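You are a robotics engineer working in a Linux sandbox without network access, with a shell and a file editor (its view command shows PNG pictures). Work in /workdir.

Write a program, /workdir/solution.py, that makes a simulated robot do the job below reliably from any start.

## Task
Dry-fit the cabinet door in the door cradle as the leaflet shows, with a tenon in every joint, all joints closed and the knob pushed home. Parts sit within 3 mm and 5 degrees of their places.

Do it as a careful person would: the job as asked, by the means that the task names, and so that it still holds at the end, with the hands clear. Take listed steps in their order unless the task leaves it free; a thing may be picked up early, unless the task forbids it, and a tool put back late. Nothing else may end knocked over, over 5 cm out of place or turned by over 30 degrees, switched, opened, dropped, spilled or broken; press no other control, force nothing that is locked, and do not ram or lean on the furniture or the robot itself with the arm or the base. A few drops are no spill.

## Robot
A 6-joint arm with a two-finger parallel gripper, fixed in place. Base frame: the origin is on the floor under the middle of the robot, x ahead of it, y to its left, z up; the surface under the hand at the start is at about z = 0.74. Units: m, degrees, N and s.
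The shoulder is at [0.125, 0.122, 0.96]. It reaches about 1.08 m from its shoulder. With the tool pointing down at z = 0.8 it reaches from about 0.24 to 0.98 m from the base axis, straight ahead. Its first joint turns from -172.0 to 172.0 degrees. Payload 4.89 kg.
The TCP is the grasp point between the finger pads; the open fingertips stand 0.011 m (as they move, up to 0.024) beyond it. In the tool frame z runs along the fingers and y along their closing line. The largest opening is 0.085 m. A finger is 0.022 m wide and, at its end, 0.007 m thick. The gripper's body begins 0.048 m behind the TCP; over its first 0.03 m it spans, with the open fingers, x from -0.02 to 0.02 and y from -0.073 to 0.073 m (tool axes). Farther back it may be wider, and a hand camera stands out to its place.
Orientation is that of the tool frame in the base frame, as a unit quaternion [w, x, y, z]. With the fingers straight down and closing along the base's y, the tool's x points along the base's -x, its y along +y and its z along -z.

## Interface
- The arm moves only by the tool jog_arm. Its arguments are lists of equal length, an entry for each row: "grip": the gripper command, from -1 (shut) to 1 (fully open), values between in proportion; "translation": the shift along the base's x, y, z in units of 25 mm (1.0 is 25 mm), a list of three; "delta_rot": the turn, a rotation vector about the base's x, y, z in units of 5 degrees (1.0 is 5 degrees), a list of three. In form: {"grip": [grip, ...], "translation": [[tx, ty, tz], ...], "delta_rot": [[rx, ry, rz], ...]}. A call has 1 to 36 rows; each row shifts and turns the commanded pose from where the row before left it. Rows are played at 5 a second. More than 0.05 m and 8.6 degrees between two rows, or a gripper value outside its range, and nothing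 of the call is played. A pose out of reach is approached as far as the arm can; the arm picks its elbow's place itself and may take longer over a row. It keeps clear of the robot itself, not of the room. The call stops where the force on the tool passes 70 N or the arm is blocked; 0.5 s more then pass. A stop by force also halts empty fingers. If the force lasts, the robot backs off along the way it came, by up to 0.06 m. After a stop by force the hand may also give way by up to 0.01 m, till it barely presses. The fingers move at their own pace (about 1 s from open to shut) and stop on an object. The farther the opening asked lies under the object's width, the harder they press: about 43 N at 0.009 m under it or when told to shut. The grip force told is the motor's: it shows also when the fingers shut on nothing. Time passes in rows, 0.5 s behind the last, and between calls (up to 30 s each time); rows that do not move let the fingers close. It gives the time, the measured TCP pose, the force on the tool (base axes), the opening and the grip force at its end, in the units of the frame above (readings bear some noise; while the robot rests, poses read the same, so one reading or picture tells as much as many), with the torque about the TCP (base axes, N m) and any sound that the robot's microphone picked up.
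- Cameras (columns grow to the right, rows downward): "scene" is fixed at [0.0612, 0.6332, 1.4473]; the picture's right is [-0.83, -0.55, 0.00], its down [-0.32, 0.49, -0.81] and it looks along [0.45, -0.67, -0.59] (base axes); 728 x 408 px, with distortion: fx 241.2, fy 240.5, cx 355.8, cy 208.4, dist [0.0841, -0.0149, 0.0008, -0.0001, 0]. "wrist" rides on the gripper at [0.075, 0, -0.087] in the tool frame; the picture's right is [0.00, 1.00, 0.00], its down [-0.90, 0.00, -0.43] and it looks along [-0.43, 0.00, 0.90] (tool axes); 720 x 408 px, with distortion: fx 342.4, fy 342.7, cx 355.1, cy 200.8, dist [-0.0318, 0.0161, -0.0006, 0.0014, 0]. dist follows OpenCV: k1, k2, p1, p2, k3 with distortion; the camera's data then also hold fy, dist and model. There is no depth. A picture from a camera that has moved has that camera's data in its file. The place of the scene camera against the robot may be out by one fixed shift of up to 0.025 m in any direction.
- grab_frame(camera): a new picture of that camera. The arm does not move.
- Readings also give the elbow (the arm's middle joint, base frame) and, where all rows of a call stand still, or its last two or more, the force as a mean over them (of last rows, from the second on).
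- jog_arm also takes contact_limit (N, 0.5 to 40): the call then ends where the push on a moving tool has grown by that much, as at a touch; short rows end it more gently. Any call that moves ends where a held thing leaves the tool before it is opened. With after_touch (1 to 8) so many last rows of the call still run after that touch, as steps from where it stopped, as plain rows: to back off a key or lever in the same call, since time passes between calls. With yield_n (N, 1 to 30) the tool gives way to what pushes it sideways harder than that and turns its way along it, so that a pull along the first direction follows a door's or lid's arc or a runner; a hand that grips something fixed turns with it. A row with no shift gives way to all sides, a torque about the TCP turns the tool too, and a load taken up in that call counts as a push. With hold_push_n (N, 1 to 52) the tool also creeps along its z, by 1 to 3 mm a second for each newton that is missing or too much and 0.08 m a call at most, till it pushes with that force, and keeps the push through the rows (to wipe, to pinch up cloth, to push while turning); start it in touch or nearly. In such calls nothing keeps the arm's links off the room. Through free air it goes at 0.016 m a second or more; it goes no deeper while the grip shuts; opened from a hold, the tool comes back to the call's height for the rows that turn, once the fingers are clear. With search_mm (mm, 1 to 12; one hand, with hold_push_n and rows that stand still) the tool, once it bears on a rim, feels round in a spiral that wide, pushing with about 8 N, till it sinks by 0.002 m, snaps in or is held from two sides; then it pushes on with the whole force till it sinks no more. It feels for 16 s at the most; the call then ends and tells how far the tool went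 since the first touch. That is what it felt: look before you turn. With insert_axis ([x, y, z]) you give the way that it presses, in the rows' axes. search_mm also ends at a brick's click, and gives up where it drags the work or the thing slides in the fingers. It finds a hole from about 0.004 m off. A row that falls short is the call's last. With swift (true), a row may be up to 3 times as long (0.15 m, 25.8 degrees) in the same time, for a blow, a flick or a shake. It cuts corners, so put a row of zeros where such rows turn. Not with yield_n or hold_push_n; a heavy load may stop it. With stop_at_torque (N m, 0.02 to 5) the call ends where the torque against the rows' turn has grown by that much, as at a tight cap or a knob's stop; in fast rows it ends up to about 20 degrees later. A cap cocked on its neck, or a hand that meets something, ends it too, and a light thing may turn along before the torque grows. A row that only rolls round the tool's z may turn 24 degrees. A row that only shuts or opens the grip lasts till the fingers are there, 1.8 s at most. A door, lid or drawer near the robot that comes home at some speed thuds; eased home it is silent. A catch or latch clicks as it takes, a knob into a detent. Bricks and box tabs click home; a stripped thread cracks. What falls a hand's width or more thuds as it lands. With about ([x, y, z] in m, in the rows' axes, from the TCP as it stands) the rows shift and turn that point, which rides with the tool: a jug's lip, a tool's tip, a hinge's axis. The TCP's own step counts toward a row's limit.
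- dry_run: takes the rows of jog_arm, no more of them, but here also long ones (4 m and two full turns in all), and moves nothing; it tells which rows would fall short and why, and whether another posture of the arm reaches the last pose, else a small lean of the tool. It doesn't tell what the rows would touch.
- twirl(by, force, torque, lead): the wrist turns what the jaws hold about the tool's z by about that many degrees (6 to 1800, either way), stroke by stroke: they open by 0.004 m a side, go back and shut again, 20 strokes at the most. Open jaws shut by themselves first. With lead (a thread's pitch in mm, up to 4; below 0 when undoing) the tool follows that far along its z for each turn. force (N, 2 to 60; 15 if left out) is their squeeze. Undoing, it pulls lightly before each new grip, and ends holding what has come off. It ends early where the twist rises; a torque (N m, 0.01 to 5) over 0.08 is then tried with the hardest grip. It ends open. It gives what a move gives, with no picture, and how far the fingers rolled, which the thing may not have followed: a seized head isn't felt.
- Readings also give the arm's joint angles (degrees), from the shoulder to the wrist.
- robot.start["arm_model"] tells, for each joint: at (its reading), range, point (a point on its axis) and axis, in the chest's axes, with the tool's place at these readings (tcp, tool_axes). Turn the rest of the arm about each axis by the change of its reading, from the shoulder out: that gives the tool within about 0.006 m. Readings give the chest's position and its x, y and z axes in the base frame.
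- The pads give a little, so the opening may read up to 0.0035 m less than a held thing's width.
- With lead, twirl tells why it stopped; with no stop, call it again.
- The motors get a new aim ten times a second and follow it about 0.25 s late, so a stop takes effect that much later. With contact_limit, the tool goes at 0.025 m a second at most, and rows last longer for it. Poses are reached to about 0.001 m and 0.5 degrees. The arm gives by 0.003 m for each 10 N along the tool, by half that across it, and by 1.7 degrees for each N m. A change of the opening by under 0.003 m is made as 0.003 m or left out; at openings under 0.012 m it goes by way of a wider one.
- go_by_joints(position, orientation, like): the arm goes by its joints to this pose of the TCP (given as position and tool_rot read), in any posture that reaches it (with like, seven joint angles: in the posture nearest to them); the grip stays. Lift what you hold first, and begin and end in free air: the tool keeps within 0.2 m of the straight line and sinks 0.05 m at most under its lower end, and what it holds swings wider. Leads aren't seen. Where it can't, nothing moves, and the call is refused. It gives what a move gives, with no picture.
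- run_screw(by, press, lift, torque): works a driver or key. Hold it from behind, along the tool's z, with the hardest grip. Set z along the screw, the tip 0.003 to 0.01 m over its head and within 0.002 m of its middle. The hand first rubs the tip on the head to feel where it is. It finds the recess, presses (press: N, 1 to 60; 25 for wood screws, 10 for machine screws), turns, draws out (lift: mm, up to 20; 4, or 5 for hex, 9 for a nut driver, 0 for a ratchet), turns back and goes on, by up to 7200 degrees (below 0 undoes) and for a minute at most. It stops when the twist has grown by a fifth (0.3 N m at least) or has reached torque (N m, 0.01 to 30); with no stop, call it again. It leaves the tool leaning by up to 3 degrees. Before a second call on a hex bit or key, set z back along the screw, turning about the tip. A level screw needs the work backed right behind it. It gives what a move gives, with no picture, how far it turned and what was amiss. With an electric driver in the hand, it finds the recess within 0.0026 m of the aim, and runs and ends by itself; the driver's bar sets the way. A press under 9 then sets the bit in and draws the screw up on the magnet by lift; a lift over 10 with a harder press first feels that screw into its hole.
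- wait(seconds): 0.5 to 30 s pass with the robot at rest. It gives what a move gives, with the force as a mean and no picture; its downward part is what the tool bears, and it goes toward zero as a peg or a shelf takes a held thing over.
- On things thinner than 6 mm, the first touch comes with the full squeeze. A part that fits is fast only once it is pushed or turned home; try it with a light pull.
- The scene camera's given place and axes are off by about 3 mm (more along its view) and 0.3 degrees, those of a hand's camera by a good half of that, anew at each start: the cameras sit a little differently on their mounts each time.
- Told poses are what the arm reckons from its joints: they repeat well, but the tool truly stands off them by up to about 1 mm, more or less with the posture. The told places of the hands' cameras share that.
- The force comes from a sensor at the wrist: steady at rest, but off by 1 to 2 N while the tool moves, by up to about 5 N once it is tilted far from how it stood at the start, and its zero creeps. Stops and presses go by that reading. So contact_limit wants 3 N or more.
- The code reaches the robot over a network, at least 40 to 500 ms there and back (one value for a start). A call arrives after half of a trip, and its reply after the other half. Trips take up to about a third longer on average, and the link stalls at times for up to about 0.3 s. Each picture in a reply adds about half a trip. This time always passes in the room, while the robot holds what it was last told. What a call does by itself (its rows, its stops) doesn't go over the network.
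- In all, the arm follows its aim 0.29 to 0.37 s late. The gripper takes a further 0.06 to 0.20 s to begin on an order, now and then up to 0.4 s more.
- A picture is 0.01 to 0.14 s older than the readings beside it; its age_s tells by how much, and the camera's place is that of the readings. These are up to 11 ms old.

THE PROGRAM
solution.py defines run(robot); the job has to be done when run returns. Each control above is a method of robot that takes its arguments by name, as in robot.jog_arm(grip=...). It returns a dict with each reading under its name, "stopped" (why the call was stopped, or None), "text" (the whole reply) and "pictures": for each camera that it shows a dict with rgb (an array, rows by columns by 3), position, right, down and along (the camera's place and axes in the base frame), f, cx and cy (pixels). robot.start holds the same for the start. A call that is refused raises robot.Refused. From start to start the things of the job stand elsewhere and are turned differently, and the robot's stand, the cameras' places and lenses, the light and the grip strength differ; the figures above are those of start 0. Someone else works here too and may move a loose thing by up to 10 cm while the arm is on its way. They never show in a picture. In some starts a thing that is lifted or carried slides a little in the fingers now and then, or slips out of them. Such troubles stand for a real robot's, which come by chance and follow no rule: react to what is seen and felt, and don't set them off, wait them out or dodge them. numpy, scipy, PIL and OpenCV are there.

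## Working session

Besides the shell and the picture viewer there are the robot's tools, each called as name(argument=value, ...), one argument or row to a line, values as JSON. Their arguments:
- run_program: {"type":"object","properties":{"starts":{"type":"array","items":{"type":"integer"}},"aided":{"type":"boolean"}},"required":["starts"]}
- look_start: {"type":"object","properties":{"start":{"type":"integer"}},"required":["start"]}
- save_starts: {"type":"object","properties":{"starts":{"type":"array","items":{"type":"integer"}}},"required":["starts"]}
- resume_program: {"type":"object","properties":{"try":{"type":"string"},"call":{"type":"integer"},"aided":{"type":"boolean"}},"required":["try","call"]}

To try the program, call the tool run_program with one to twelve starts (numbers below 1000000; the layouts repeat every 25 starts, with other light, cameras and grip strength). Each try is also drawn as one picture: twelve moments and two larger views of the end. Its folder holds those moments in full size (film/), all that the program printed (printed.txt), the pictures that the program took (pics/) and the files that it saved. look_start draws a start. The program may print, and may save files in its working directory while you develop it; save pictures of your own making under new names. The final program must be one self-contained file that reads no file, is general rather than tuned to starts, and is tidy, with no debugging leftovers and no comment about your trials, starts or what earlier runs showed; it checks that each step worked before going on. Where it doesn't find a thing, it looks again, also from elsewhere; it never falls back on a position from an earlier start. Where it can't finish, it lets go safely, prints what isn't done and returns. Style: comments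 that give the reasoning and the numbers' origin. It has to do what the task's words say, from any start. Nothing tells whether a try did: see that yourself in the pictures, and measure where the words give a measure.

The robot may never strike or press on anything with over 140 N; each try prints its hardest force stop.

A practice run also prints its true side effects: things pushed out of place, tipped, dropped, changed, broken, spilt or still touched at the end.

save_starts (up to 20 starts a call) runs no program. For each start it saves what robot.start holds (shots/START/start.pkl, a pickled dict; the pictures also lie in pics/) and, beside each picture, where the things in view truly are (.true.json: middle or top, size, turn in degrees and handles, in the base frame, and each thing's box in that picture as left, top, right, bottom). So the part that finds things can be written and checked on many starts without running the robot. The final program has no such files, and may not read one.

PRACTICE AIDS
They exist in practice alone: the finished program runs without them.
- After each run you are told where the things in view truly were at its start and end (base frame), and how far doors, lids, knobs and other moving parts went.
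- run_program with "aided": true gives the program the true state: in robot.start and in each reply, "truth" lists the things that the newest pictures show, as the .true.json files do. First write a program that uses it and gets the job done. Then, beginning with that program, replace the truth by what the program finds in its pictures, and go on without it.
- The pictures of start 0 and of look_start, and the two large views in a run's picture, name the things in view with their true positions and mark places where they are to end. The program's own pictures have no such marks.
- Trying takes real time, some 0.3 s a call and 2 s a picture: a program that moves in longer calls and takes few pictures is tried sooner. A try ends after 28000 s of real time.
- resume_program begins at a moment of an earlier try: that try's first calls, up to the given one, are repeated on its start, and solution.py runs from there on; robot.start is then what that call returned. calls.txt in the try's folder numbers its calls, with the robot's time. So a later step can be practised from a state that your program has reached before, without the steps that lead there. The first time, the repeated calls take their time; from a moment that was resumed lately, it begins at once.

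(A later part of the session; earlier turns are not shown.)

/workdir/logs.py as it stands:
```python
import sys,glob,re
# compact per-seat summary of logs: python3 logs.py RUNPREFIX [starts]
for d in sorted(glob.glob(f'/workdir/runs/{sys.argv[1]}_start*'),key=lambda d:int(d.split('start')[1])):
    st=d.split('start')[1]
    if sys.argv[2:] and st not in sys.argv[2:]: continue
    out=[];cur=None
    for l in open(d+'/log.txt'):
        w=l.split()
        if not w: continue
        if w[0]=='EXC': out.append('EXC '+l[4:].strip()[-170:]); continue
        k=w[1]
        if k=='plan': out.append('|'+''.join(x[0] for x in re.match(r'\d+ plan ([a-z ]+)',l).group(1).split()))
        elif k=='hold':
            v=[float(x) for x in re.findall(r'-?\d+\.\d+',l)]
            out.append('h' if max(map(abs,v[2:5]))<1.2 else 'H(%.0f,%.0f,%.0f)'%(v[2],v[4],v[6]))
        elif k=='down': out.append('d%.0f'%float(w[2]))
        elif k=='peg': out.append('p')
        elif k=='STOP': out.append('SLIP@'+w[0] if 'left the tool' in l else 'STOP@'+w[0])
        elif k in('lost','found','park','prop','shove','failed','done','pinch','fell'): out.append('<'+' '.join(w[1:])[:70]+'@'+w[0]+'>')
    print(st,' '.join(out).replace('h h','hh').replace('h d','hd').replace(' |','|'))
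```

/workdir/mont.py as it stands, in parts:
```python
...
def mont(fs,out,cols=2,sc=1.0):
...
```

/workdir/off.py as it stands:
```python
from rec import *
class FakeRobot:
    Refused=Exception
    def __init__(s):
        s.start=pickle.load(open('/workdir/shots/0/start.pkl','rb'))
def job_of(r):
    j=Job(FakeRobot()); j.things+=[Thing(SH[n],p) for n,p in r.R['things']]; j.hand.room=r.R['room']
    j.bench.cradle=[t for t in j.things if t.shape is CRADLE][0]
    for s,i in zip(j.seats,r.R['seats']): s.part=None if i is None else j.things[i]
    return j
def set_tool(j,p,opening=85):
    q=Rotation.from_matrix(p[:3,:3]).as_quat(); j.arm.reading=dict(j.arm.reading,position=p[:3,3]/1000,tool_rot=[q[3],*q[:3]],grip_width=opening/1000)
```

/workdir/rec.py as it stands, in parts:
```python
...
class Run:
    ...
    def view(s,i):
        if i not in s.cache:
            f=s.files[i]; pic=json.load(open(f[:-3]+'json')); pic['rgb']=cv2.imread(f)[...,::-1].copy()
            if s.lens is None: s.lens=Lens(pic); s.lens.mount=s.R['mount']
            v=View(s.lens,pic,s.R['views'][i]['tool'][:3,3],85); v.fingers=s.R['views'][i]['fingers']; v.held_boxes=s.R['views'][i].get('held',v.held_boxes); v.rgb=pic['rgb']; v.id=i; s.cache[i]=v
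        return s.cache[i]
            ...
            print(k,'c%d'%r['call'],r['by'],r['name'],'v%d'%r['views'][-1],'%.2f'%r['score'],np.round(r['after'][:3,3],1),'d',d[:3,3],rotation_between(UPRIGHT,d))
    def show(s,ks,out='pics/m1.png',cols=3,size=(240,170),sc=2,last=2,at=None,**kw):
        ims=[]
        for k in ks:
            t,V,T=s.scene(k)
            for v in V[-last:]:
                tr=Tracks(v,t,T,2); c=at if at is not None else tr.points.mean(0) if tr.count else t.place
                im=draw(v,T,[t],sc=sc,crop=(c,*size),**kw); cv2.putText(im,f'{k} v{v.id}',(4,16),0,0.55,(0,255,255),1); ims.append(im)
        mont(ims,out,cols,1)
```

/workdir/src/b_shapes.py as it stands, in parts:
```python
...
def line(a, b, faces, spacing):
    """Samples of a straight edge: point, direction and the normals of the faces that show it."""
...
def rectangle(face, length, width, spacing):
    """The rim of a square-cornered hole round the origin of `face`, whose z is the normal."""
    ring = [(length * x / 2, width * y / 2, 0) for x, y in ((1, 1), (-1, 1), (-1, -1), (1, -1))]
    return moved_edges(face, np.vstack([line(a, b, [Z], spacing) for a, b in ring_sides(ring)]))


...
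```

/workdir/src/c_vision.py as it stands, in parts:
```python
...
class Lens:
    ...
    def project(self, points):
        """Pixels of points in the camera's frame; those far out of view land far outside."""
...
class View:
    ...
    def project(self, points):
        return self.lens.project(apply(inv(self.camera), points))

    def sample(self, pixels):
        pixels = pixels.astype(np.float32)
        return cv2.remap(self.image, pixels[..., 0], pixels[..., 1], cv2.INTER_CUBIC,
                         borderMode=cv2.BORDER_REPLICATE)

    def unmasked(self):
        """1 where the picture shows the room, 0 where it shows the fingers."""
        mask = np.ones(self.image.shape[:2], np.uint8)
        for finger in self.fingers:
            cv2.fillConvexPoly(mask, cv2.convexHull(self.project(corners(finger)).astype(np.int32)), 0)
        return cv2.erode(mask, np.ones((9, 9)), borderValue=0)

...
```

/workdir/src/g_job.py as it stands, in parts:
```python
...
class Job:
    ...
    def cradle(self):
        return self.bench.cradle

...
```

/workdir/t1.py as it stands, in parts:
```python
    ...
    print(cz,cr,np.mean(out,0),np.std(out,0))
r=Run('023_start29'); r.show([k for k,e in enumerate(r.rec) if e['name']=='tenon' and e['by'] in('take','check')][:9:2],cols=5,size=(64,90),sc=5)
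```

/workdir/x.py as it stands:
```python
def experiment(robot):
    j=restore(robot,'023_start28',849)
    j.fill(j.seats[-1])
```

run_program(
  starts=[25,26,27,30,31,32,34,35,36],
  aided=true,
)

```text
start 25: the program ran to its end; ended at 592 s after 451 calls; force stops 0; side effects: none; picture: runs/025_start25/film.png
truly, at the start (base frame, m): plain door stile middle [0.817, -0.089, 0.762], turned 100.0 degrees; bored door stile middle [0.524, -0.125, 0.762], turned 96.0 degrees; door end rail middle [0.55, 0.08, 0.795], turned 67.0 degrees; beech tenon middle [0.706, -0.358, 0.772], turned -71.0 degrees; beech tenon middle [0.779, -0.401, 0.772], turned -71.0 degrees; twin-grooved rail middle [0.551, 0.352, 0.795], turned -156.0 degrees; beech tenon middle [0.727, -0.419, 0.772], turned -71.0 degrees; beech tenon middle [0.81, -0.323, 0.772], turned -71.0 degrees; door end rail middle [0.893, 0.206, 0.795], turned -136.0 degrees; beech tenon middle [0.758, -0.341, 0.772], turned -71.0 degrees; beech tenon middle [0.831, -0.384, 0.772], turned -71.0 degrees; walnut door panel middle [0.71, 0.2, 0.81], turned -90.0 degrees; walnut door panel middle [0.77, 0.2, 0.81], turned -90.0 degrees; walnut door knob middle [0.607, -0.161, 0.76], turned 156.0 degrees; rail stand middle [0.65, 0.2, 0.752], turned -90.0 degrees
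truly, at the end (base frame, m): plain door stile middle [0.711, -0.1, 0.774], turned 90.0 degrees; bored door stile middle [0.524, -0.125, 0.762], turned 96.0 degrees; door end rail middle [0.71, 0.026, 0.852], turned -90.0 degrees; beech tenon middle [0.779, -0.401, 0.772], turned -71.0 degrees; twin-grooved rail middle [0.602, -0.029, 0.795], turned 105.0 degrees; beech tenon middle [0.711, -0.227, 0.796], turned -90.0 degrees; beech tenon middle [0.81, -0.323, 0.772], turned -71.0 degrees; door end rail middle [0.893, 0.206, 0.795], turned -136.0 degrees; beech tenon middle [0.71, -0.101, 0.796], turned -90.0 degrees; beech tenon middle [0.831, -0.384, 0.772], turned -71.0 degrees; walnut door panel middle [0.71, 0.2, 0.81], turned -90.0 degrees; walnut door panel middle [0.77, 0.2, 0.81], turned -90.0 degrees; walnut door knob middle [0.607, -0.161, 0.76], turned 156.0 degrees; tenon block middle [0.74, -0.381, 0.752], turned -71.0 degrees; cabinet door leaflet middle [1.001, -0.072, 0.873], turned -94.0 degrees; rail stand middle [0.65, 0.2, 0.752], turned -90.0 degrees
EXC play:849 < follow:857 < travel:1024 < feel_into_joint:1533 < fill:1633 < _fl:1699 Slipped('the part left the fingers')
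cpu 23 seats 5

start 26: the program ran to its end; ended at 1389 s after 1048 calls; force stops 0; side effects: none; picture: runs/025_start26/film.png
truly, at the start (base frame, m): plain door stile middle [0.738, -0.229, 0.762], turned -90.0 degrees; bored door stile middle [0.46, -0.276, 0.762], turned -102.0 degrees; door end rail middle [0.657, 0.015, 0.795], turned -173.0 degrees; beech tenon middle [0.654, -0.509, 0.772], turned -116.0 degrees; beech tenon middle [0.676, -0.59, 0.772], turned -116.0 degrees; twin-grooved rail middle [0.555, -0.143, 0.795], turned -124.0 degrees; beech tenon middle [0.626, -0.566, 0.772], turned -116.0 degrees; beech tenon middle [0.753, -0.557, 0.772], turned -116.0 degrees; door end rail middle [0.795, -0.172, 0.795], turned -115.0 degrees; beech tenon middle [0.704, -0.533, 0.772], turned -116.0 degrees; beech tenon middle [0.725, -0.614, 0.772], turned -116.0 degrees; walnut door panel middle [0.684, 0.128, 0.81], turned -84.0 degrees; walnut door panel middle [0.744, 0.134, 0.81], turned -84.0 degrees; walnut door knob middle [0.567, -0.312, 0.76], turned 148.0 degrees; rail stand middle [0.625, 0.121, 0.752], turned -84.0 degrees
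truly, at the end (base frame, m): plain door stile middle [0.66, -0.2, 0.774], turned -90.0 degrees; bored door stile middle [0.661, -0.199, 0.93], turned -90.0 degrees; door end rail middle [0.659, -0.327, 0.852], turned 89.0 degrees; twin-grooved rail middle [0.661, -0.199, 0.852], turned -91.0 degrees; door end rail middle [0.661, -0.072, 0.852], turned -89.0 degrees; walnut door panel middle [0.661, -0.136, 0.851], turned -90.0 degrees; walnut door panel middle [0.66, -0.263, 0.851], turned -91.0 degrees; walnut door knob middle [0.644, -0.199, 0.938], turned 92.0 degrees; cabinet door leaflet middle [0.956, -0.246, 0.873], turned -89.0 degrees; tenon block middle [0.663, -0.548, 0.752], turned -116.0 degrees
cpu 32 seats 14

start 27: the program ran to its end; ended at 1017 s after 667 calls; force stops 0; side effects: none; picture: runs/025_start27/film.png
truly, at the start (base frame, m): plain door stile middle [0.749, -0.058, 0.762], turned -90.0 degrees; bored door stile middle [0.651, 0.016, 0.762], turned 83.0 degrees; door end rail middle [0.74, 0.379, 0.795], turned 167.0 degrees; beech tenon middle [0.817, -0.295, 0.772], turned -112.0 degrees; beech tenon middle [0.845, -0.375, 0.772], turned -112.0 degrees; twin-grooved rail middle [0.754, 0.152, 0.795], turned 167.0 degrees; beech tenon middle [0.794, -0.355, 0.772], turned -112.0 degrees; beech tenon middle [0.92, -0.336, 0.772], turned -112.0 degrees; door end rail middle [0.617, 0.214, 0.795], turned -20.0 degrees; beech tenon middle [0.868, -0.315, 0.772], turned -112.0 degrees; beech tenon middle [0.896, -0.395, 0.772], turned -112.0 degrees; walnut door panel middle [0.86, 0.25, 0.81], turned -90.0 degrees; walnut door panel middle [0.92, 0.25, 0.81], turned -90.0 degrees; walnut door knob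 middle [0.652, -0.285, 0.76], turned 52.0 degrees; rail stand middle [0.8, 0.25, 0.752], turned -90.0 degrees
truly, at the end (base frame, m): plain door stile middle [0.86, -0.05, 0.774], turned -90.0 degrees; bored door stile middle [0.651, 0.016, 0.762], turned 83.0 degrees; door end rail middle [0.861, -0.177, 0.852], turned 90.0 degrees; beech tenon middle [0.92, -0.336, 0.772], turned -112.0 degrees; door end rail middle [0.861, 0.076, 0.852], turned -90.0 degrees; beech tenon middle [0.869, -0.307, 0.775], turned -127.0 degrees; beech tenon middle [0.896, -0.395, 0.772], turned -112.0 degrees; walnut door panel middle [0.861, -0.113, 0.851], turned -90.0 degrees; walnut door knob middle [0.652, -0.285, 0.76], turned 52.0 degrees; tenon block middle [0.829, -0.334, 0.752], turned -112.0 degrees
EXC play:849 < follow:857 < travel:1024 < feel_into_joint:1533 < fill:1633 < _fl:1699 Slipped('the part left the fingers')
cpu 26 seats 9

start 30: the program ran to its end; ended at 1243 s after 818 calls; force stops 0; side effects: pd tenon5 on the floor; picture: runs/025_start30/film.png
truly, at the start (base frame, m): plain door stile middle [0.73, -0.156, 0.762], turned -84.0 degrees; bored door stile middle [0.653, -0.15, 0.762], turned -95.0 degrees; door end rail middle [0.655, 0.043, 0.795], turned 129.0 degrees; beech tenon middle [0.858, -0.342, 0.772], turned -83.0 degrees; beech tenon middle [0.921, -0.398, 0.772], turned -83.0 degrees; twin-grooved rail middle [0.947, 0.062, 0.795], turned -83.0 degrees; beech tenon middle [0.867, -0.405, 0.772], turned -83.0 degrees; beech tenon middle [0.968, -0.328, 0.772], turned -83.0 degrees; door end rail middle [0.761, 0.111, 0.795], turned 25.0 degrees; beech tenon middle [0.913, -0.335, 0.772], turned -83.0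 degrees; beech tenon middle [0.976, -0.391, 0.772], turned -83.0 degrees; walnut door panel middle [0.895, 0.175, 0.81], turned -99.0 degrees; walnut door panel middle [0.954, 0.165, 0.81], turned -99.0 degrees; walnut door knob middle [0.662, -0.374, 0.76], turned 123.0 degrees
truly, at the end (base frame, m): plain door stile middle [0.86, -0.1, 0.774], turned -90.0 degrees; bored door stile middle [0.653, -0.15, 0.762], turned -95.0 degrees; door end rail middle [0.859, 0.027, 0.852], turned -90.0 degrees; beech tenon middle [0.86, 0.026, 0.906], turned -90.0 degrees; twin-grooved rail middle [0.859, -0.1, 0.852], turned -90.0 degrees; beech tenon middle [0.859, -0.1, 0.906], turned -90.0 degrees; door end rail middle [0.859, -0.227, 0.852], turned 90.0 degrees; walnut door panel middle [0.86, -0.037, 0.851], turned -90.0 degrees; walnut door panel middle [0.86, -0.163, 0.851], turned -90.0 degrees; walnut door knob middle [0.662, -0.374, 0.76], turned 123.0 degrees; tenon block middle [0.887, -0.37, 0.752], turned -83.0 degrees
EXC restage:1464 < fetch:1477 < fill:1625 < _fl:1699 < run:1643 < run:1662 Failed('the tenon cannot be reached')
cpu 30 seats 11

start 31: the program ran to its end; ended at 884 s after 619 calls; force stops 0; side effects: none; picture: runs/025_start31/film.png
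truly, at the start (base frame, m): plain door stile middle [0.654, 0.028, 0.762], turned -94.0 degrees; bored door stile middle [0.534, -0.025, 0.762], turned -88.0 degrees; door end rail middle [0.53, 0.316, 0.795], turned 177.0 degrees; beech tenon middle [0.796, -0.283, 0.772], turned -95.0 degrees; beech tenon middle [0.845, -0.352, 0.772], turned -95.0 degrees; twin-grooved rail middle [0.861, 0.133, 0.795], turned -148.0 degrees; beech tenon middle [0.79, -0.347, 0.772], turned -95.0 degrees; beech tenon middle [0.906, -0.294, 0.772], turned -95.0 degrees; door end rail middle [0.907, 0.283, 0.795], turned 54.0 degrees; beech tenon middle [0.851, -0.289, 0.772], turned -95.0 degrees; beech tenon middle [0.9, -0.358, 0.772], turned -95.0 degrees; walnut door panel middle [0.76, 0.3, 0.81], turned -90.0 degrees; walnut door panel middle [0.82, 0.3, 0.81], turned -90.0 degrees; walnut door knob middle [0.636, -0.343, 0.76], turned 137.0 degrees
truly, at the end (base frame, m): plain door stile middle [0.761, 0.001, 0.774], turned -90.0 degrees; bored door stile middle [0.534, -0.025, 0.762], turned -88.0 degrees; door end rail middle [0.761, 0.128, 0.852], turned -89.0 degrees; beech tenon middle [0.845, -0.352, 0.772], turned -95.0 degrees; twin-grooved rail middle [0.761, 0.001, 0.852], turned -91.0 degrees; beech tenon middle [0.906, -0.294, 0.772], turned -95.0 degrees; door end rail middle [0.761, -0.127, 0.852], turned 90.0 degrees; beech tenon middle [0.9, -0.358, 0.772], turned -95.0 degrees; walnut door panel middle [0.761, 0.065, 0.851], turned -90.0 degrees; walnut door panel middle [0.822, 0.301, 0.81], turned -90.0 degrees; walnut door knob middle [0.636, -0.343, 0.76], turned 137.0 degrees; cabinet door leaflet middle [1.07, -0.024, 0.873], turned -88.0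 degrees; rail stand middle [0.7, 0.3, 0.752], turned -90.0 degrees
EXC play:849 < follow:857 < travel:1024 < feel_into_joint:1533 < fill:1633 < _fl:1699 Slipped('the part left the fingers')
cpu 25 seats 8

start 32: the program ran to its end; ended at 224 s after 175 calls; force stops 0; side effects: pd hinge stile is still touched; picture: runs/025_start32/film.png
truly, at the start (base frame, m): plain door stile middle [0.539, -0.039, 0.762], turned -101.0 degrees; bored door stile middle [0.45, -0.214, 0.762], turned -97.0 degrees; door end rail middle [0.44, 0.17, 0.795], turned -128.0 degrees; beech tenon middle [0.59, -0.414, 0.772], turned -54.0 degrees; beech tenon middle [0.672, -0.433, 0.772], turned -54.0 degrees; twin-grooved rail middle [0.524, 0.364, 0.795], turned -92.0 degrees; beech tenon middle [0.628, -0.465, 0.772], turned -54.0 degrees; beech tenon middle [0.679, -0.349, 0.772], turned -54.0 degrees; door end rail middle [0.726, 0.105, 0.795], turned 137.0 degrees; beech tenon middle [0.635, -0.381, 0.772], turned -54.0 degrees; beech tenon middle [0.717, -0.401, 0.772], turned -54.0 degrees; walnut door panel middle [0.735, 0.246, 0.81], turned -94.0 degrees; walnut door panel middle [0.795, 0.242, 0.81], turned -94.0 degrees; walnut door knob middle [0.651, -0.07, 0.772], turned 33.0 degrees; tenon block middle [0.629, -0.425, 0.752], turned -54.0 degrees
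truly, at the end (base frame, m): plain door stile middle [0.663, -0.099, 0.828], turned -90.0 degrees; bored door stile middle [0.45, -0.214, 0.762], turned -97.0 degrees; door end rail middle [0.44, 0.17, 0.795], turned -128.0 degrees; beech tenon middle [0.59, -0.414, 0.772], turned -54.0 degrees; beech tenon middle [0.672, -0.433, 0.772], turned -54.0 degrees; twin-grooved rail middle [0.524, 0.364, 0.795], turned -92.0 degrees; beech tenon middle [0.628, -0.465, 0.772], turned -54.0 degrees; beech tenon middle [0.679, -0.349, 0.772], turned -54.0 degrees; door end rail middle [0.726, 0.105, 0.795], turned 137.0 degrees; beech tenon middle [0.635, -0.381, 0.772], turned -54.0 degrees; walnut door panel middle [0.735, 0.246, 0.81], turned -94.0 degrees; walnut door panel middle [0.795, 0.242, 0.81], turned -94.0 degrees; walnut door knob middle [0.65, -0.07, 0.772], turned 34.0 degrees; cabinet door leaflet middle [0.951, -0.127, 0.873], turned -91.0 degrees; tenon block middle [0.629, -0.425, 0.752], turned -54.0 degrees; rail stand middle [0.675, 0.25, 0.752], turned -94.0 degrees
EXC dip_into_cradle:1525 < fill:1633 < _fl:1699 < run:1643 < run:1662 < run:1715 Missed('the plain stile does not go into the cradle')
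cpu 19 seats 0

start 34: the program ran to its end; ended at 487 s after 329 calls; force stops 0; side effects: none; picture: runs/025_start34/film.png
truly, at the start (base frame, m): plain door stile middle [0.559, -0.025, 0.762], turned 76.0 degrees; bored door stile middle [0.469, 0.053, 0.762], turned -88.0 degrees; door end rail middle [0.604, 0.178, 0.795], turned 135.0 degrees; beech tenon middle [0.711, -0.325, 0.772], turned -75.0 degrees; beech tenon middle [0.781, -0.373, 0.772], turned -75.0 degrees; twin-grooved rail middle [0.849, 0.241, 0.795], turned 13.0 degrees; beech tenon middle [0.728, -0.387, 0.772], turned -75.0 degrees; beech tenon middle [0.817, -0.297, 0.772], turned -75.0 degrees; door end rail middle [0.559, 0.399, 0.795], turned 108.0 degrees; beech tenon middle [0.764, -0.311, 0.772], turned -75.0 degrees; beech tenon middle [0.834, -0.359, 0.772], turned -75.0 degrees; walnut door panel middle [0.71, 0.3, 0.81], turned -90.0 degrees; walnut door panel middle [0.77, 0.3, 0.81], turned -90.0 degrees; walnut door knob middle [0.821, -0.086, 0.76], turned -123.0 degrees; tenon block middle [0.743, -0.35, 0.752], turned -75.0 degrees
truly, at the end (base frame, m): plain door stile middle [0.71, 0.0, 0.774], turned 90.0 degrees; bored door stile middle [0.469, 0.053, 0.762], turned -88.0 degrees; door end rail middle [0.604, 0.178, 0.795], turned 135.0 degrees; beech tenon middle [0.71, 0.126, 0.796], turned -90.0 degrees; beech tenon middle [0.781, -0.373, 0.772], turned -75.0 degrees; twin-grooved rail middle [0.849, 0.241, 0.795], turned 13.0 degrees; beech tenon middle [0.732, -0.209, 0.744], turned -87.0 degrees; beech tenon middle [0.817, -0.297, 0.772], turned -75.0 degrees; door end rail middle [0.559, 0.399, 0.795], turned 108.0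 degrees; beech tenon middle [0.71, 0.0, 0.796], turned -90.0 degrees; beech tenon middle [0.834, -0.359, 0.772], turned -75.0 degrees; walnut door panel middle [0.71, 0.3, 0.81], turned -90.0 degrees; walnut door panel middle [0.77, 0.3, 0.81], turned -90.0 degrees; walnut door knob middle [0.821, -0.086, 0.76], turned -123.0 degrees; tenon block middle [0.743, -0.35, 0.752], turned -75.0 degrees; cabinet door leaflet middle [0.974, -0.033, 0.873], turned -88.0 degrees
EXC play:849 < follow:857 < travel:1024 < feel_into_joint:1533 < fill:1633 < _fl:1699 Slipped('the part left the fingers')
cpu 22 seats 3

start 35: the program ran to its end; ended at 1337 s after 994 calls; force stops 0; side effects: pd knob is still touched; picture: runs/025_start35/film.png
truly, at the start (base frame, m): plain door stile middle [0.627, -0.124, 0.762], turned -92.0 degrees; bored door stile middle [0.519, -0.108, 0.762], turned 91.0 degrees; door end rail middle [0.573, -0.062, 0.795], turned -73.0 degrees; beech tenon middle [0.662, -0.387, 0.772], turned -88.0 degrees; beech tenon middle [0.72, -0.448, 0.772], turned -88.0 degrees; twin-grooved rail middle [0.978, 0.089, 0.795], turned 22.0 degrees; beech tenon middle [0.665, -0.45, 0.772], turned -88.0 degrees; beech tenon middle [0.772, -0.382, 0.772], turned -88.0 degrees; door end rail middle [0.875, 0.001, 0.795], turned 27.0 degrees; beech tenon middle [0.717, -0.384, 0.772], turned -88.0 degrees; beech tenon middle [0.774, -0.446, 0.772], turned -88.0 degrees; walnut door panel middle [0.768, 0.177, 0.81], turned -94.0 degrees; walnut door panel middle [0.828, 0.173, 0.81], turned -94.0 degrees; walnut door knob middle [0.688, -0.191, 0.76], turned -64.0 degrees; rail stand middle [0.708, 0.181, 0.752], turned -94.0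 degrees
truly, at the end (base frame, m): plain door stile middle [0.76, -0.1, 0.774], turned -90.0 degrees; bored door stile middle [0.76, -0.1, 0.93], turned 90.0 degrees; door end rail middle [0.76, 0.027, 0.852], turned -91.0 degrees; twin-grooved rail middle [0.759, -0.1, 0.852], turned 90.0 degrees; door end rail middle [0.76, -0.227, 0.852], turned 90.0 degrees; walnut door panel middle [0.759, -0.036, 0.851], turned -90.0 degrees; walnut door panel middle [0.76, -0.163, 0.851], turned -90.0 degrees; walnut door knob middle [0.713, -0.101, 0.938], turned 90.0 degrees; rail stand middle [0.708, 0.181, 0.752], turned -94.0 degrees; cabinet door leaflet middle [1.041, -0.166, 0.873], turned -96.0 degrees; tenon block middle [0.688, -0.417, 0.752], turned -88.0 degrees
EXC slide_knob_in:1589 < fill:1629 < _fl:1699 < run:1643 < run:1662 < run:1715 Missed('the knob does not go in')
cpu 33 seats 13

start 36: the program ran to its end; ended at 919 s after 665 calls; force stops 0; side effects: none; picture: runs/025_start36/film.png
truly, at the start (base frame, m): plain door stile middle [0.681, -0.075, 0.762], turned -101.0 degrees; bored door stile middle [0.604, -0.207, 0.762], turned -93.0 degrees; door end rail middle [0.84, 0.405, 0.795], turned 92.0 degrees; beech tenon middle [0.725, -0.268, 0.772], turned -90.0 degrees; beech tenon middle [0.78, -0.332, 0.772], turned -90.0 degrees; twin-grooved rail middle [0.917, 0.01, 0.795], turned 27.0 degrees; beech tenon middle [0.725, -0.332, 0.772], turned -90.0 degrees; beech tenon middle [0.835, -0.268, 0.772], turned -90.0 degrees; door end rail middle [0.959, 0.117, 0.795], turned -126.0 degrees; beech tenon middle [0.78, -0.268, 0.772], turned -90.0 degrees; beech tenon middle [0.835, -0.332, 0.772], turned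 -90.0 degrees; walnut door panel middle [0.854, 0.26, 0.81], turned -96.0 degrees; walnut door panel middle [0.913, 0.253, 0.81], turned -96.0 degrees; walnut door knob middle [0.718, -0.424, 0.76], turned 121.0 degrees; rail stand middle [0.794, 0.266, 0.752], turned -96.0 degrees
truly, at the end (base frame, m): bored door stile middle [0.604, -0.207, 0.762], turned -93.0 degrees; beech tenon middle [0.708, -0.299, 0.784], turned -89.0 degrees; beech tenon middle [0.835, -0.268, 0.772], turned -90.0 degrees; door end rail middle [0.81, 0.127, 0.852], turned -90.0 degrees; beech tenon middle [0.835, -0.332, 0.772], turned -90.0 degrees; walnut door panel middle [0.811, 0.064, 0.851], turned -90.0 degrees; walnut door knob middle [0.718, -0.424, 0.76], turned 121.0 degrees; tenon block middle [0.75, -0.3, 0.752], turned -90.0 degrees
EXC play:849 < follow:857 < travel:1024 < feel_into_joint:1533 < fill:1633 < _fl:1699 Slipped('the part left the fingers')
cpu 27 seats 9
```

```bash
cd /workdir && python3 logs.py 025 | cut -c1-420; grep -h "^[0-9]* peg\|pinch" runs/025_start26/log.txt runs/025_start35/log.txt | cut -c1-100; grep -B1 -A7 " park" runs/025_start30/log.txt | cut -c1-150; grep "ink\|find bored" runs/025_start35/log.txt
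```

```text
25 |ps hd0|flt hd-0|mlt hd0|llt hd-0|fr hd-1|mr SLIP@432 <fell twin-grooved rail [616.21 -71.20 949.42]@432> EXC play:849 < follow:857 < travel:1024 < feel_into_joint:1533 < fill:1633 < _fl:1699 Slipped('the part left the fingers')
26 |ps hd1|flt hd0|mlt hd0|llt hd1|fr hd-0|mr hd-1|lr hd-0|fp hd-0|lp hd-1|fut hd-0|mut H(1,3,0) d1|lut hd0|bs H(-1,3,-2) hh hhd-1|k h p h p h p p h p p p p <pinch 45.60 [0.34 -0.27 -0.13]@1040>
27 |ps hd0|flt hd0|mlt hd1|llt hd0|fr hd-1|mr hd-0|lr hd-0|fp hd0|lp hd1|fut SLIP@650 <fell tenon [868.13 -315.58 914.62]@650> EXC play:849 < follow:857 < travel:1024 < feel_into_joint:1533 < fill:1633 < _fl:1699 Slipped('the part left the fingers')
30 |ps hd1|flt hd0|mlt hd-0|llt hd-0|fr hd-0|mr hd-0|lr hd-0|fp hd1|lp hd-1|fut hd2|mut hd0|luti <park tenon 7.29 [520.00 -480.00 760.00] [0.00 0.00 1.00]@740> h|luti EXC restage:1464 < fetch:1477 < fill:1625 < _fl:1699 < run:1643 < run:1662 Failed('the tenon cannot be reached')
31 |ps hd1|flt hd-0|mlt hd0|llt hd-0|fr hd-0|mr hd-0|lr hd-0|fp H(-0,20,-0) d0|lp SLIP@602 <fell panel [820.48 300.60 979.14]@602> EXC play:849 < follow:857 < travel:1024 < feel_into_joint:1533 < fill:1633 < _fl:1699 Slipped('the part left the fingers')
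32 |ps H(2,8,8) hh hh h EXC dip_into_cradle:1525 < fill:1633 < _fl:1699 < run:1643 < run:1662 < run:1715 Missed('the plain stile does not go into the cradle')
34 |ps hd1|flt hd1|mlt hd0|llt SLIP@312 <fell tenon [710.67 -153.49 915.14]@312> EXC play:849 < follow:857 < travel:1024 < feel_into_joint:1533 < fill:1633 < _fl:1699 Slipped('the part left the fingers')
35 |ps hd-0|flt hd-0|mlt hd0|llt hd-0|fr hd-1|mr hd-1|lr hd0|fp hd-0|lp hd-0|fut hd0|mut hd-0|lut hd0|bs H(1,3,2) d-0|k h p h p h p h p h p h p h p EXC slide_knob_in:1589 < fill:1629 < _fl:1699 < run:1643 < run:1662 < run:1715 Missed('the knob does not go in')
36 |ps hd1|flt hd-1|mlt hd-1|llt hd-0|fr hd-0|mr H(-0,22,-0) d-1|lr hd-0|fp hd0|lp hd-0|fut SLIP@648 <fell tenon [697.23 -293.41 914.81]@648> EXC play:849 < follow:857 < travel:1024 < feel_into_joint:1533 < fill:1633 < _fl:1699 Slipped('the part left the fingers')
976 peg (0, -0.2) [-0.01 2.76 -0.15] rocked 2.67 depth 0.10 0.90 [-0.41 0.38 1.93] False
987 peg (0, -0.8) [0.44 3.09 -0.75] rocked 3.30 depth -0.21 0.91 [-0.08 0.08 -0.57] False
998 peg (0, 0.4) [-0.25 2.08 0.11] rocked 1.49 depth 0.59 0.91 [-0.20 0.14 0.26] False
1001 peg (0, 0.4) [-0.14 5.78 -0.10] rocked 5.59 depth 0.19 0.93 [-0.64 -0.22 1.74] False
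1017 peg (0.6, -0.2) [0.02 2.56 0.61] rocked 0.03 depth 2.53 0.92 [0.18 0.13 -0.64] False
1020 peg (0.6, -0.2) [0.03 6.66 0.41] rocked 0.37 depth 6.29 0.93 [-0.03 0.16 -0.76] False
1023 peg (0.6, -0.2) [0.53 9.76 0.70] rocked 1.45 depth 8.31 0.93 [-0.34 0.87 0.23] False
1026 peg (0.6, -0.2) [0.04 12.66 0.40] rocked 0.20 depth 12.46 0.92 [0.08 0.20 -0.49] False
1040 pinch 45.60 [0.34 -0.27 -0.13]
908 peg (0, -0.2) [-0.08 2.73 -0.29] rocked 2.90 depth -0.17 0.87 [-1.80 0.98 -1.55] False
918 peg (0, -0.8) [-0.06 3.53 -0.96] rocked 3.67 depth -0.14 0.86 [-1.52 0.34 -1.06] False
934 peg (0, 0.4) [-0.42 2.78 -0.49] rocked 2.78 depth -0.00 0.85 [-2.03 0.02 -0.87] False
950 peg (0.6, -0.2) [1.11 2.30 0.73] rocked 2.38 depth -0.08 0.88 [-1.94 0.32 -0.92] False
963 peg (-0.6, -0.2) [-0.48 2.44 -0.30] rocked 2.42 depth 0.02 0.86 [-2.30 0.42 -0.77] False
979 peg (0, -1.4) [-0.06 2.26 -1.36] rocked 2.48 depth -0.22 0.86 [-1.68 0.63 -0.76] False
992 peg (0, 1) [-0.06 2.60 1.15] rocked 2.69 depth -0.10 0.87 [-2.59 0.61 -1.01] False
740 plan last upper tenon inf None
740 park tenon 7.29 [520.00 -480.00 760.00] [0.00 0.00 1.00]
757 grip 22.00 22.00 [-1.31 0.02 -0.78]
763 hold 0.89 0.90 [0.65 0.12 0.13] [-0.47 0.16 -0.04]
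766 probe [513.30 -475.90 791.00] [-0.03 -0.25 -0.10]
767 probe [513.10 -476.10 789.90] [-0.16 -0.24 0.15]
768 probe [513.40 -476.10 789.00] [0.11 -0.20 -0.07]
769 probe [513.50 -476.00 787.70] [0.02 -0.25 -0.32]
770 probe [513.50 -476.00 787.70] [0.02 -0.22 -0.33]
74 find bored stile [518.24 -109.32 762.50] 0.69 0.68 [655.51 653.84 297.03]
98 ink [0.55 7.88]
```

View /workdir/runs/025_start30/film.png

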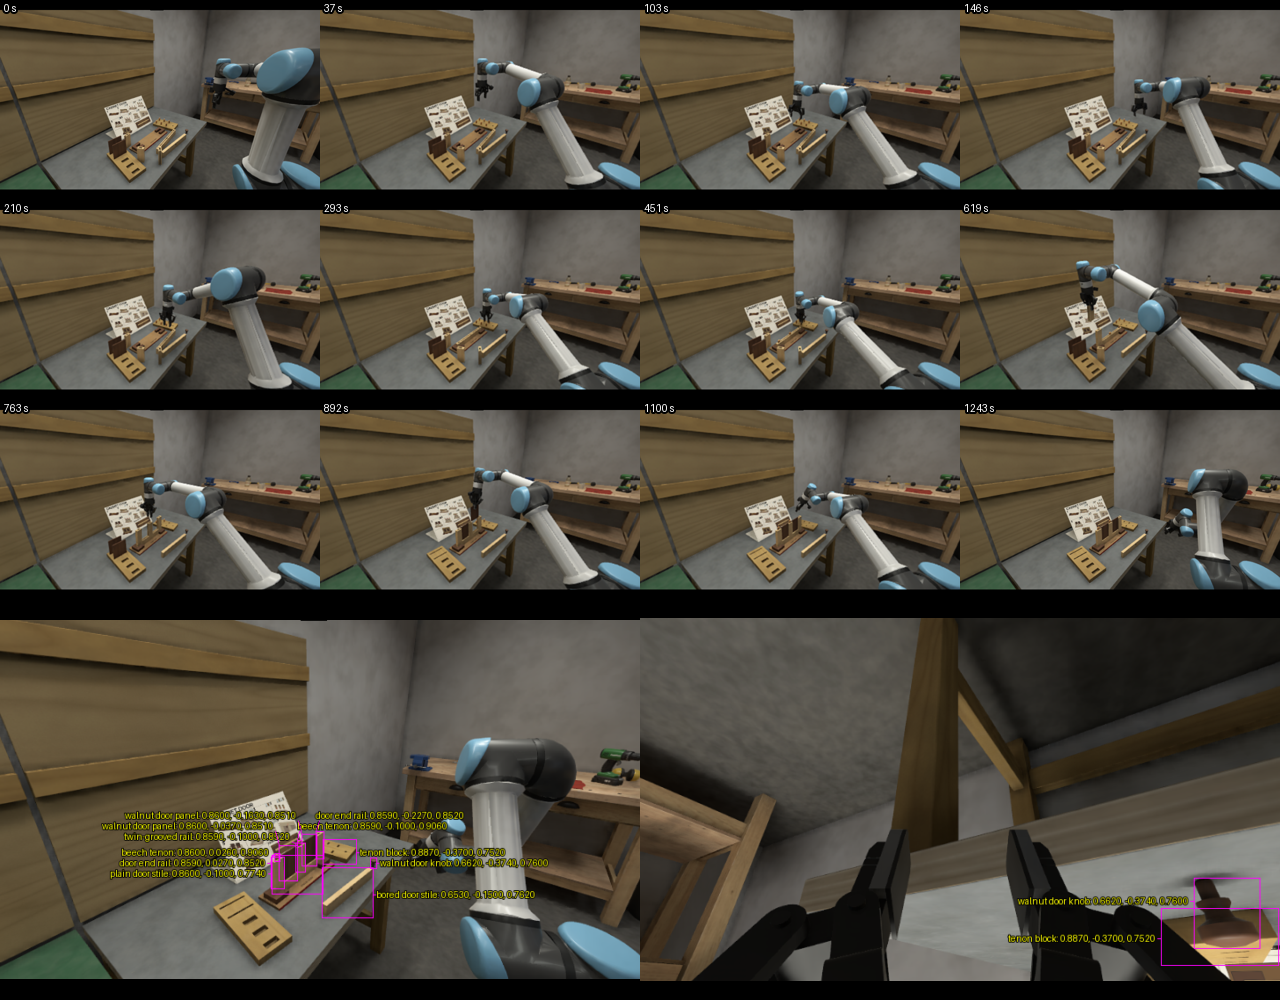

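```bash
cd /workdir && cat > t3.py <<'E'
from off import *
ims=[]
for name in ['025_start%d'%s for s in (25,26,27,30,31,32,34,35,36)]+['023_start28','023_start29','023_start33']:
    r=Run(name); j=job_of(r); xs=np.arange(1350,250,-4.); ys=np.arange(750,-950,-4.)
    g=np.stack(np.meshgrid(xs,ys,[740.],indexing='ij'),-1)[:,:,0]; st=[]
    for i in range(12):
        v=r.view(i); px=v.project(g.reshape(-1,3)).reshape(*g.shape[:2],2); im=v.sample(px); m=cv2.remap(v.unmasked(),px.astype(np.float32),None,cv2.INTER_NEAREST); im[m==0]=np.nan; st.append(im)
    import warnings; warnings.simplefilter('ignore')
    im=np.nan_to_num(np.nanmean(st,0))[...,::-1].clip(0,255).astype(np.uint8).copy()
    c=j.cradle.place
    for dx in (-300,-200): cv2.line(im,(0,int((1350-c[0]-dx)/4)),(12,int((1350-c[0]-dx)/4)),(0,255,255),1)
    P=lambda dx,dy:(int((750-c[1]-dy)/4),int((1350-c[0]-dx)/4))
    cv2.rectangle(im,P(-250,500),P(250,-500),(0,0,255),1)
    cv2.putText(im,'%s c%d,%d'%(name[-2:],c[0],c[1]),(4,16),0,0.5,(0,255,255),1); ims.append(im)
mont(ims,'pics/m1.png',4,1)
r=Run('025_start35'); k=[k for k,e in enumerate(r.rec) if e['name']=='bored stile' and e['by']=='find'][-1]
r.show([k],out='pics/m2.png',cols=2,size=(400,300),sc=2)
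E
python3 t3.py
```

```text
(no output)
```

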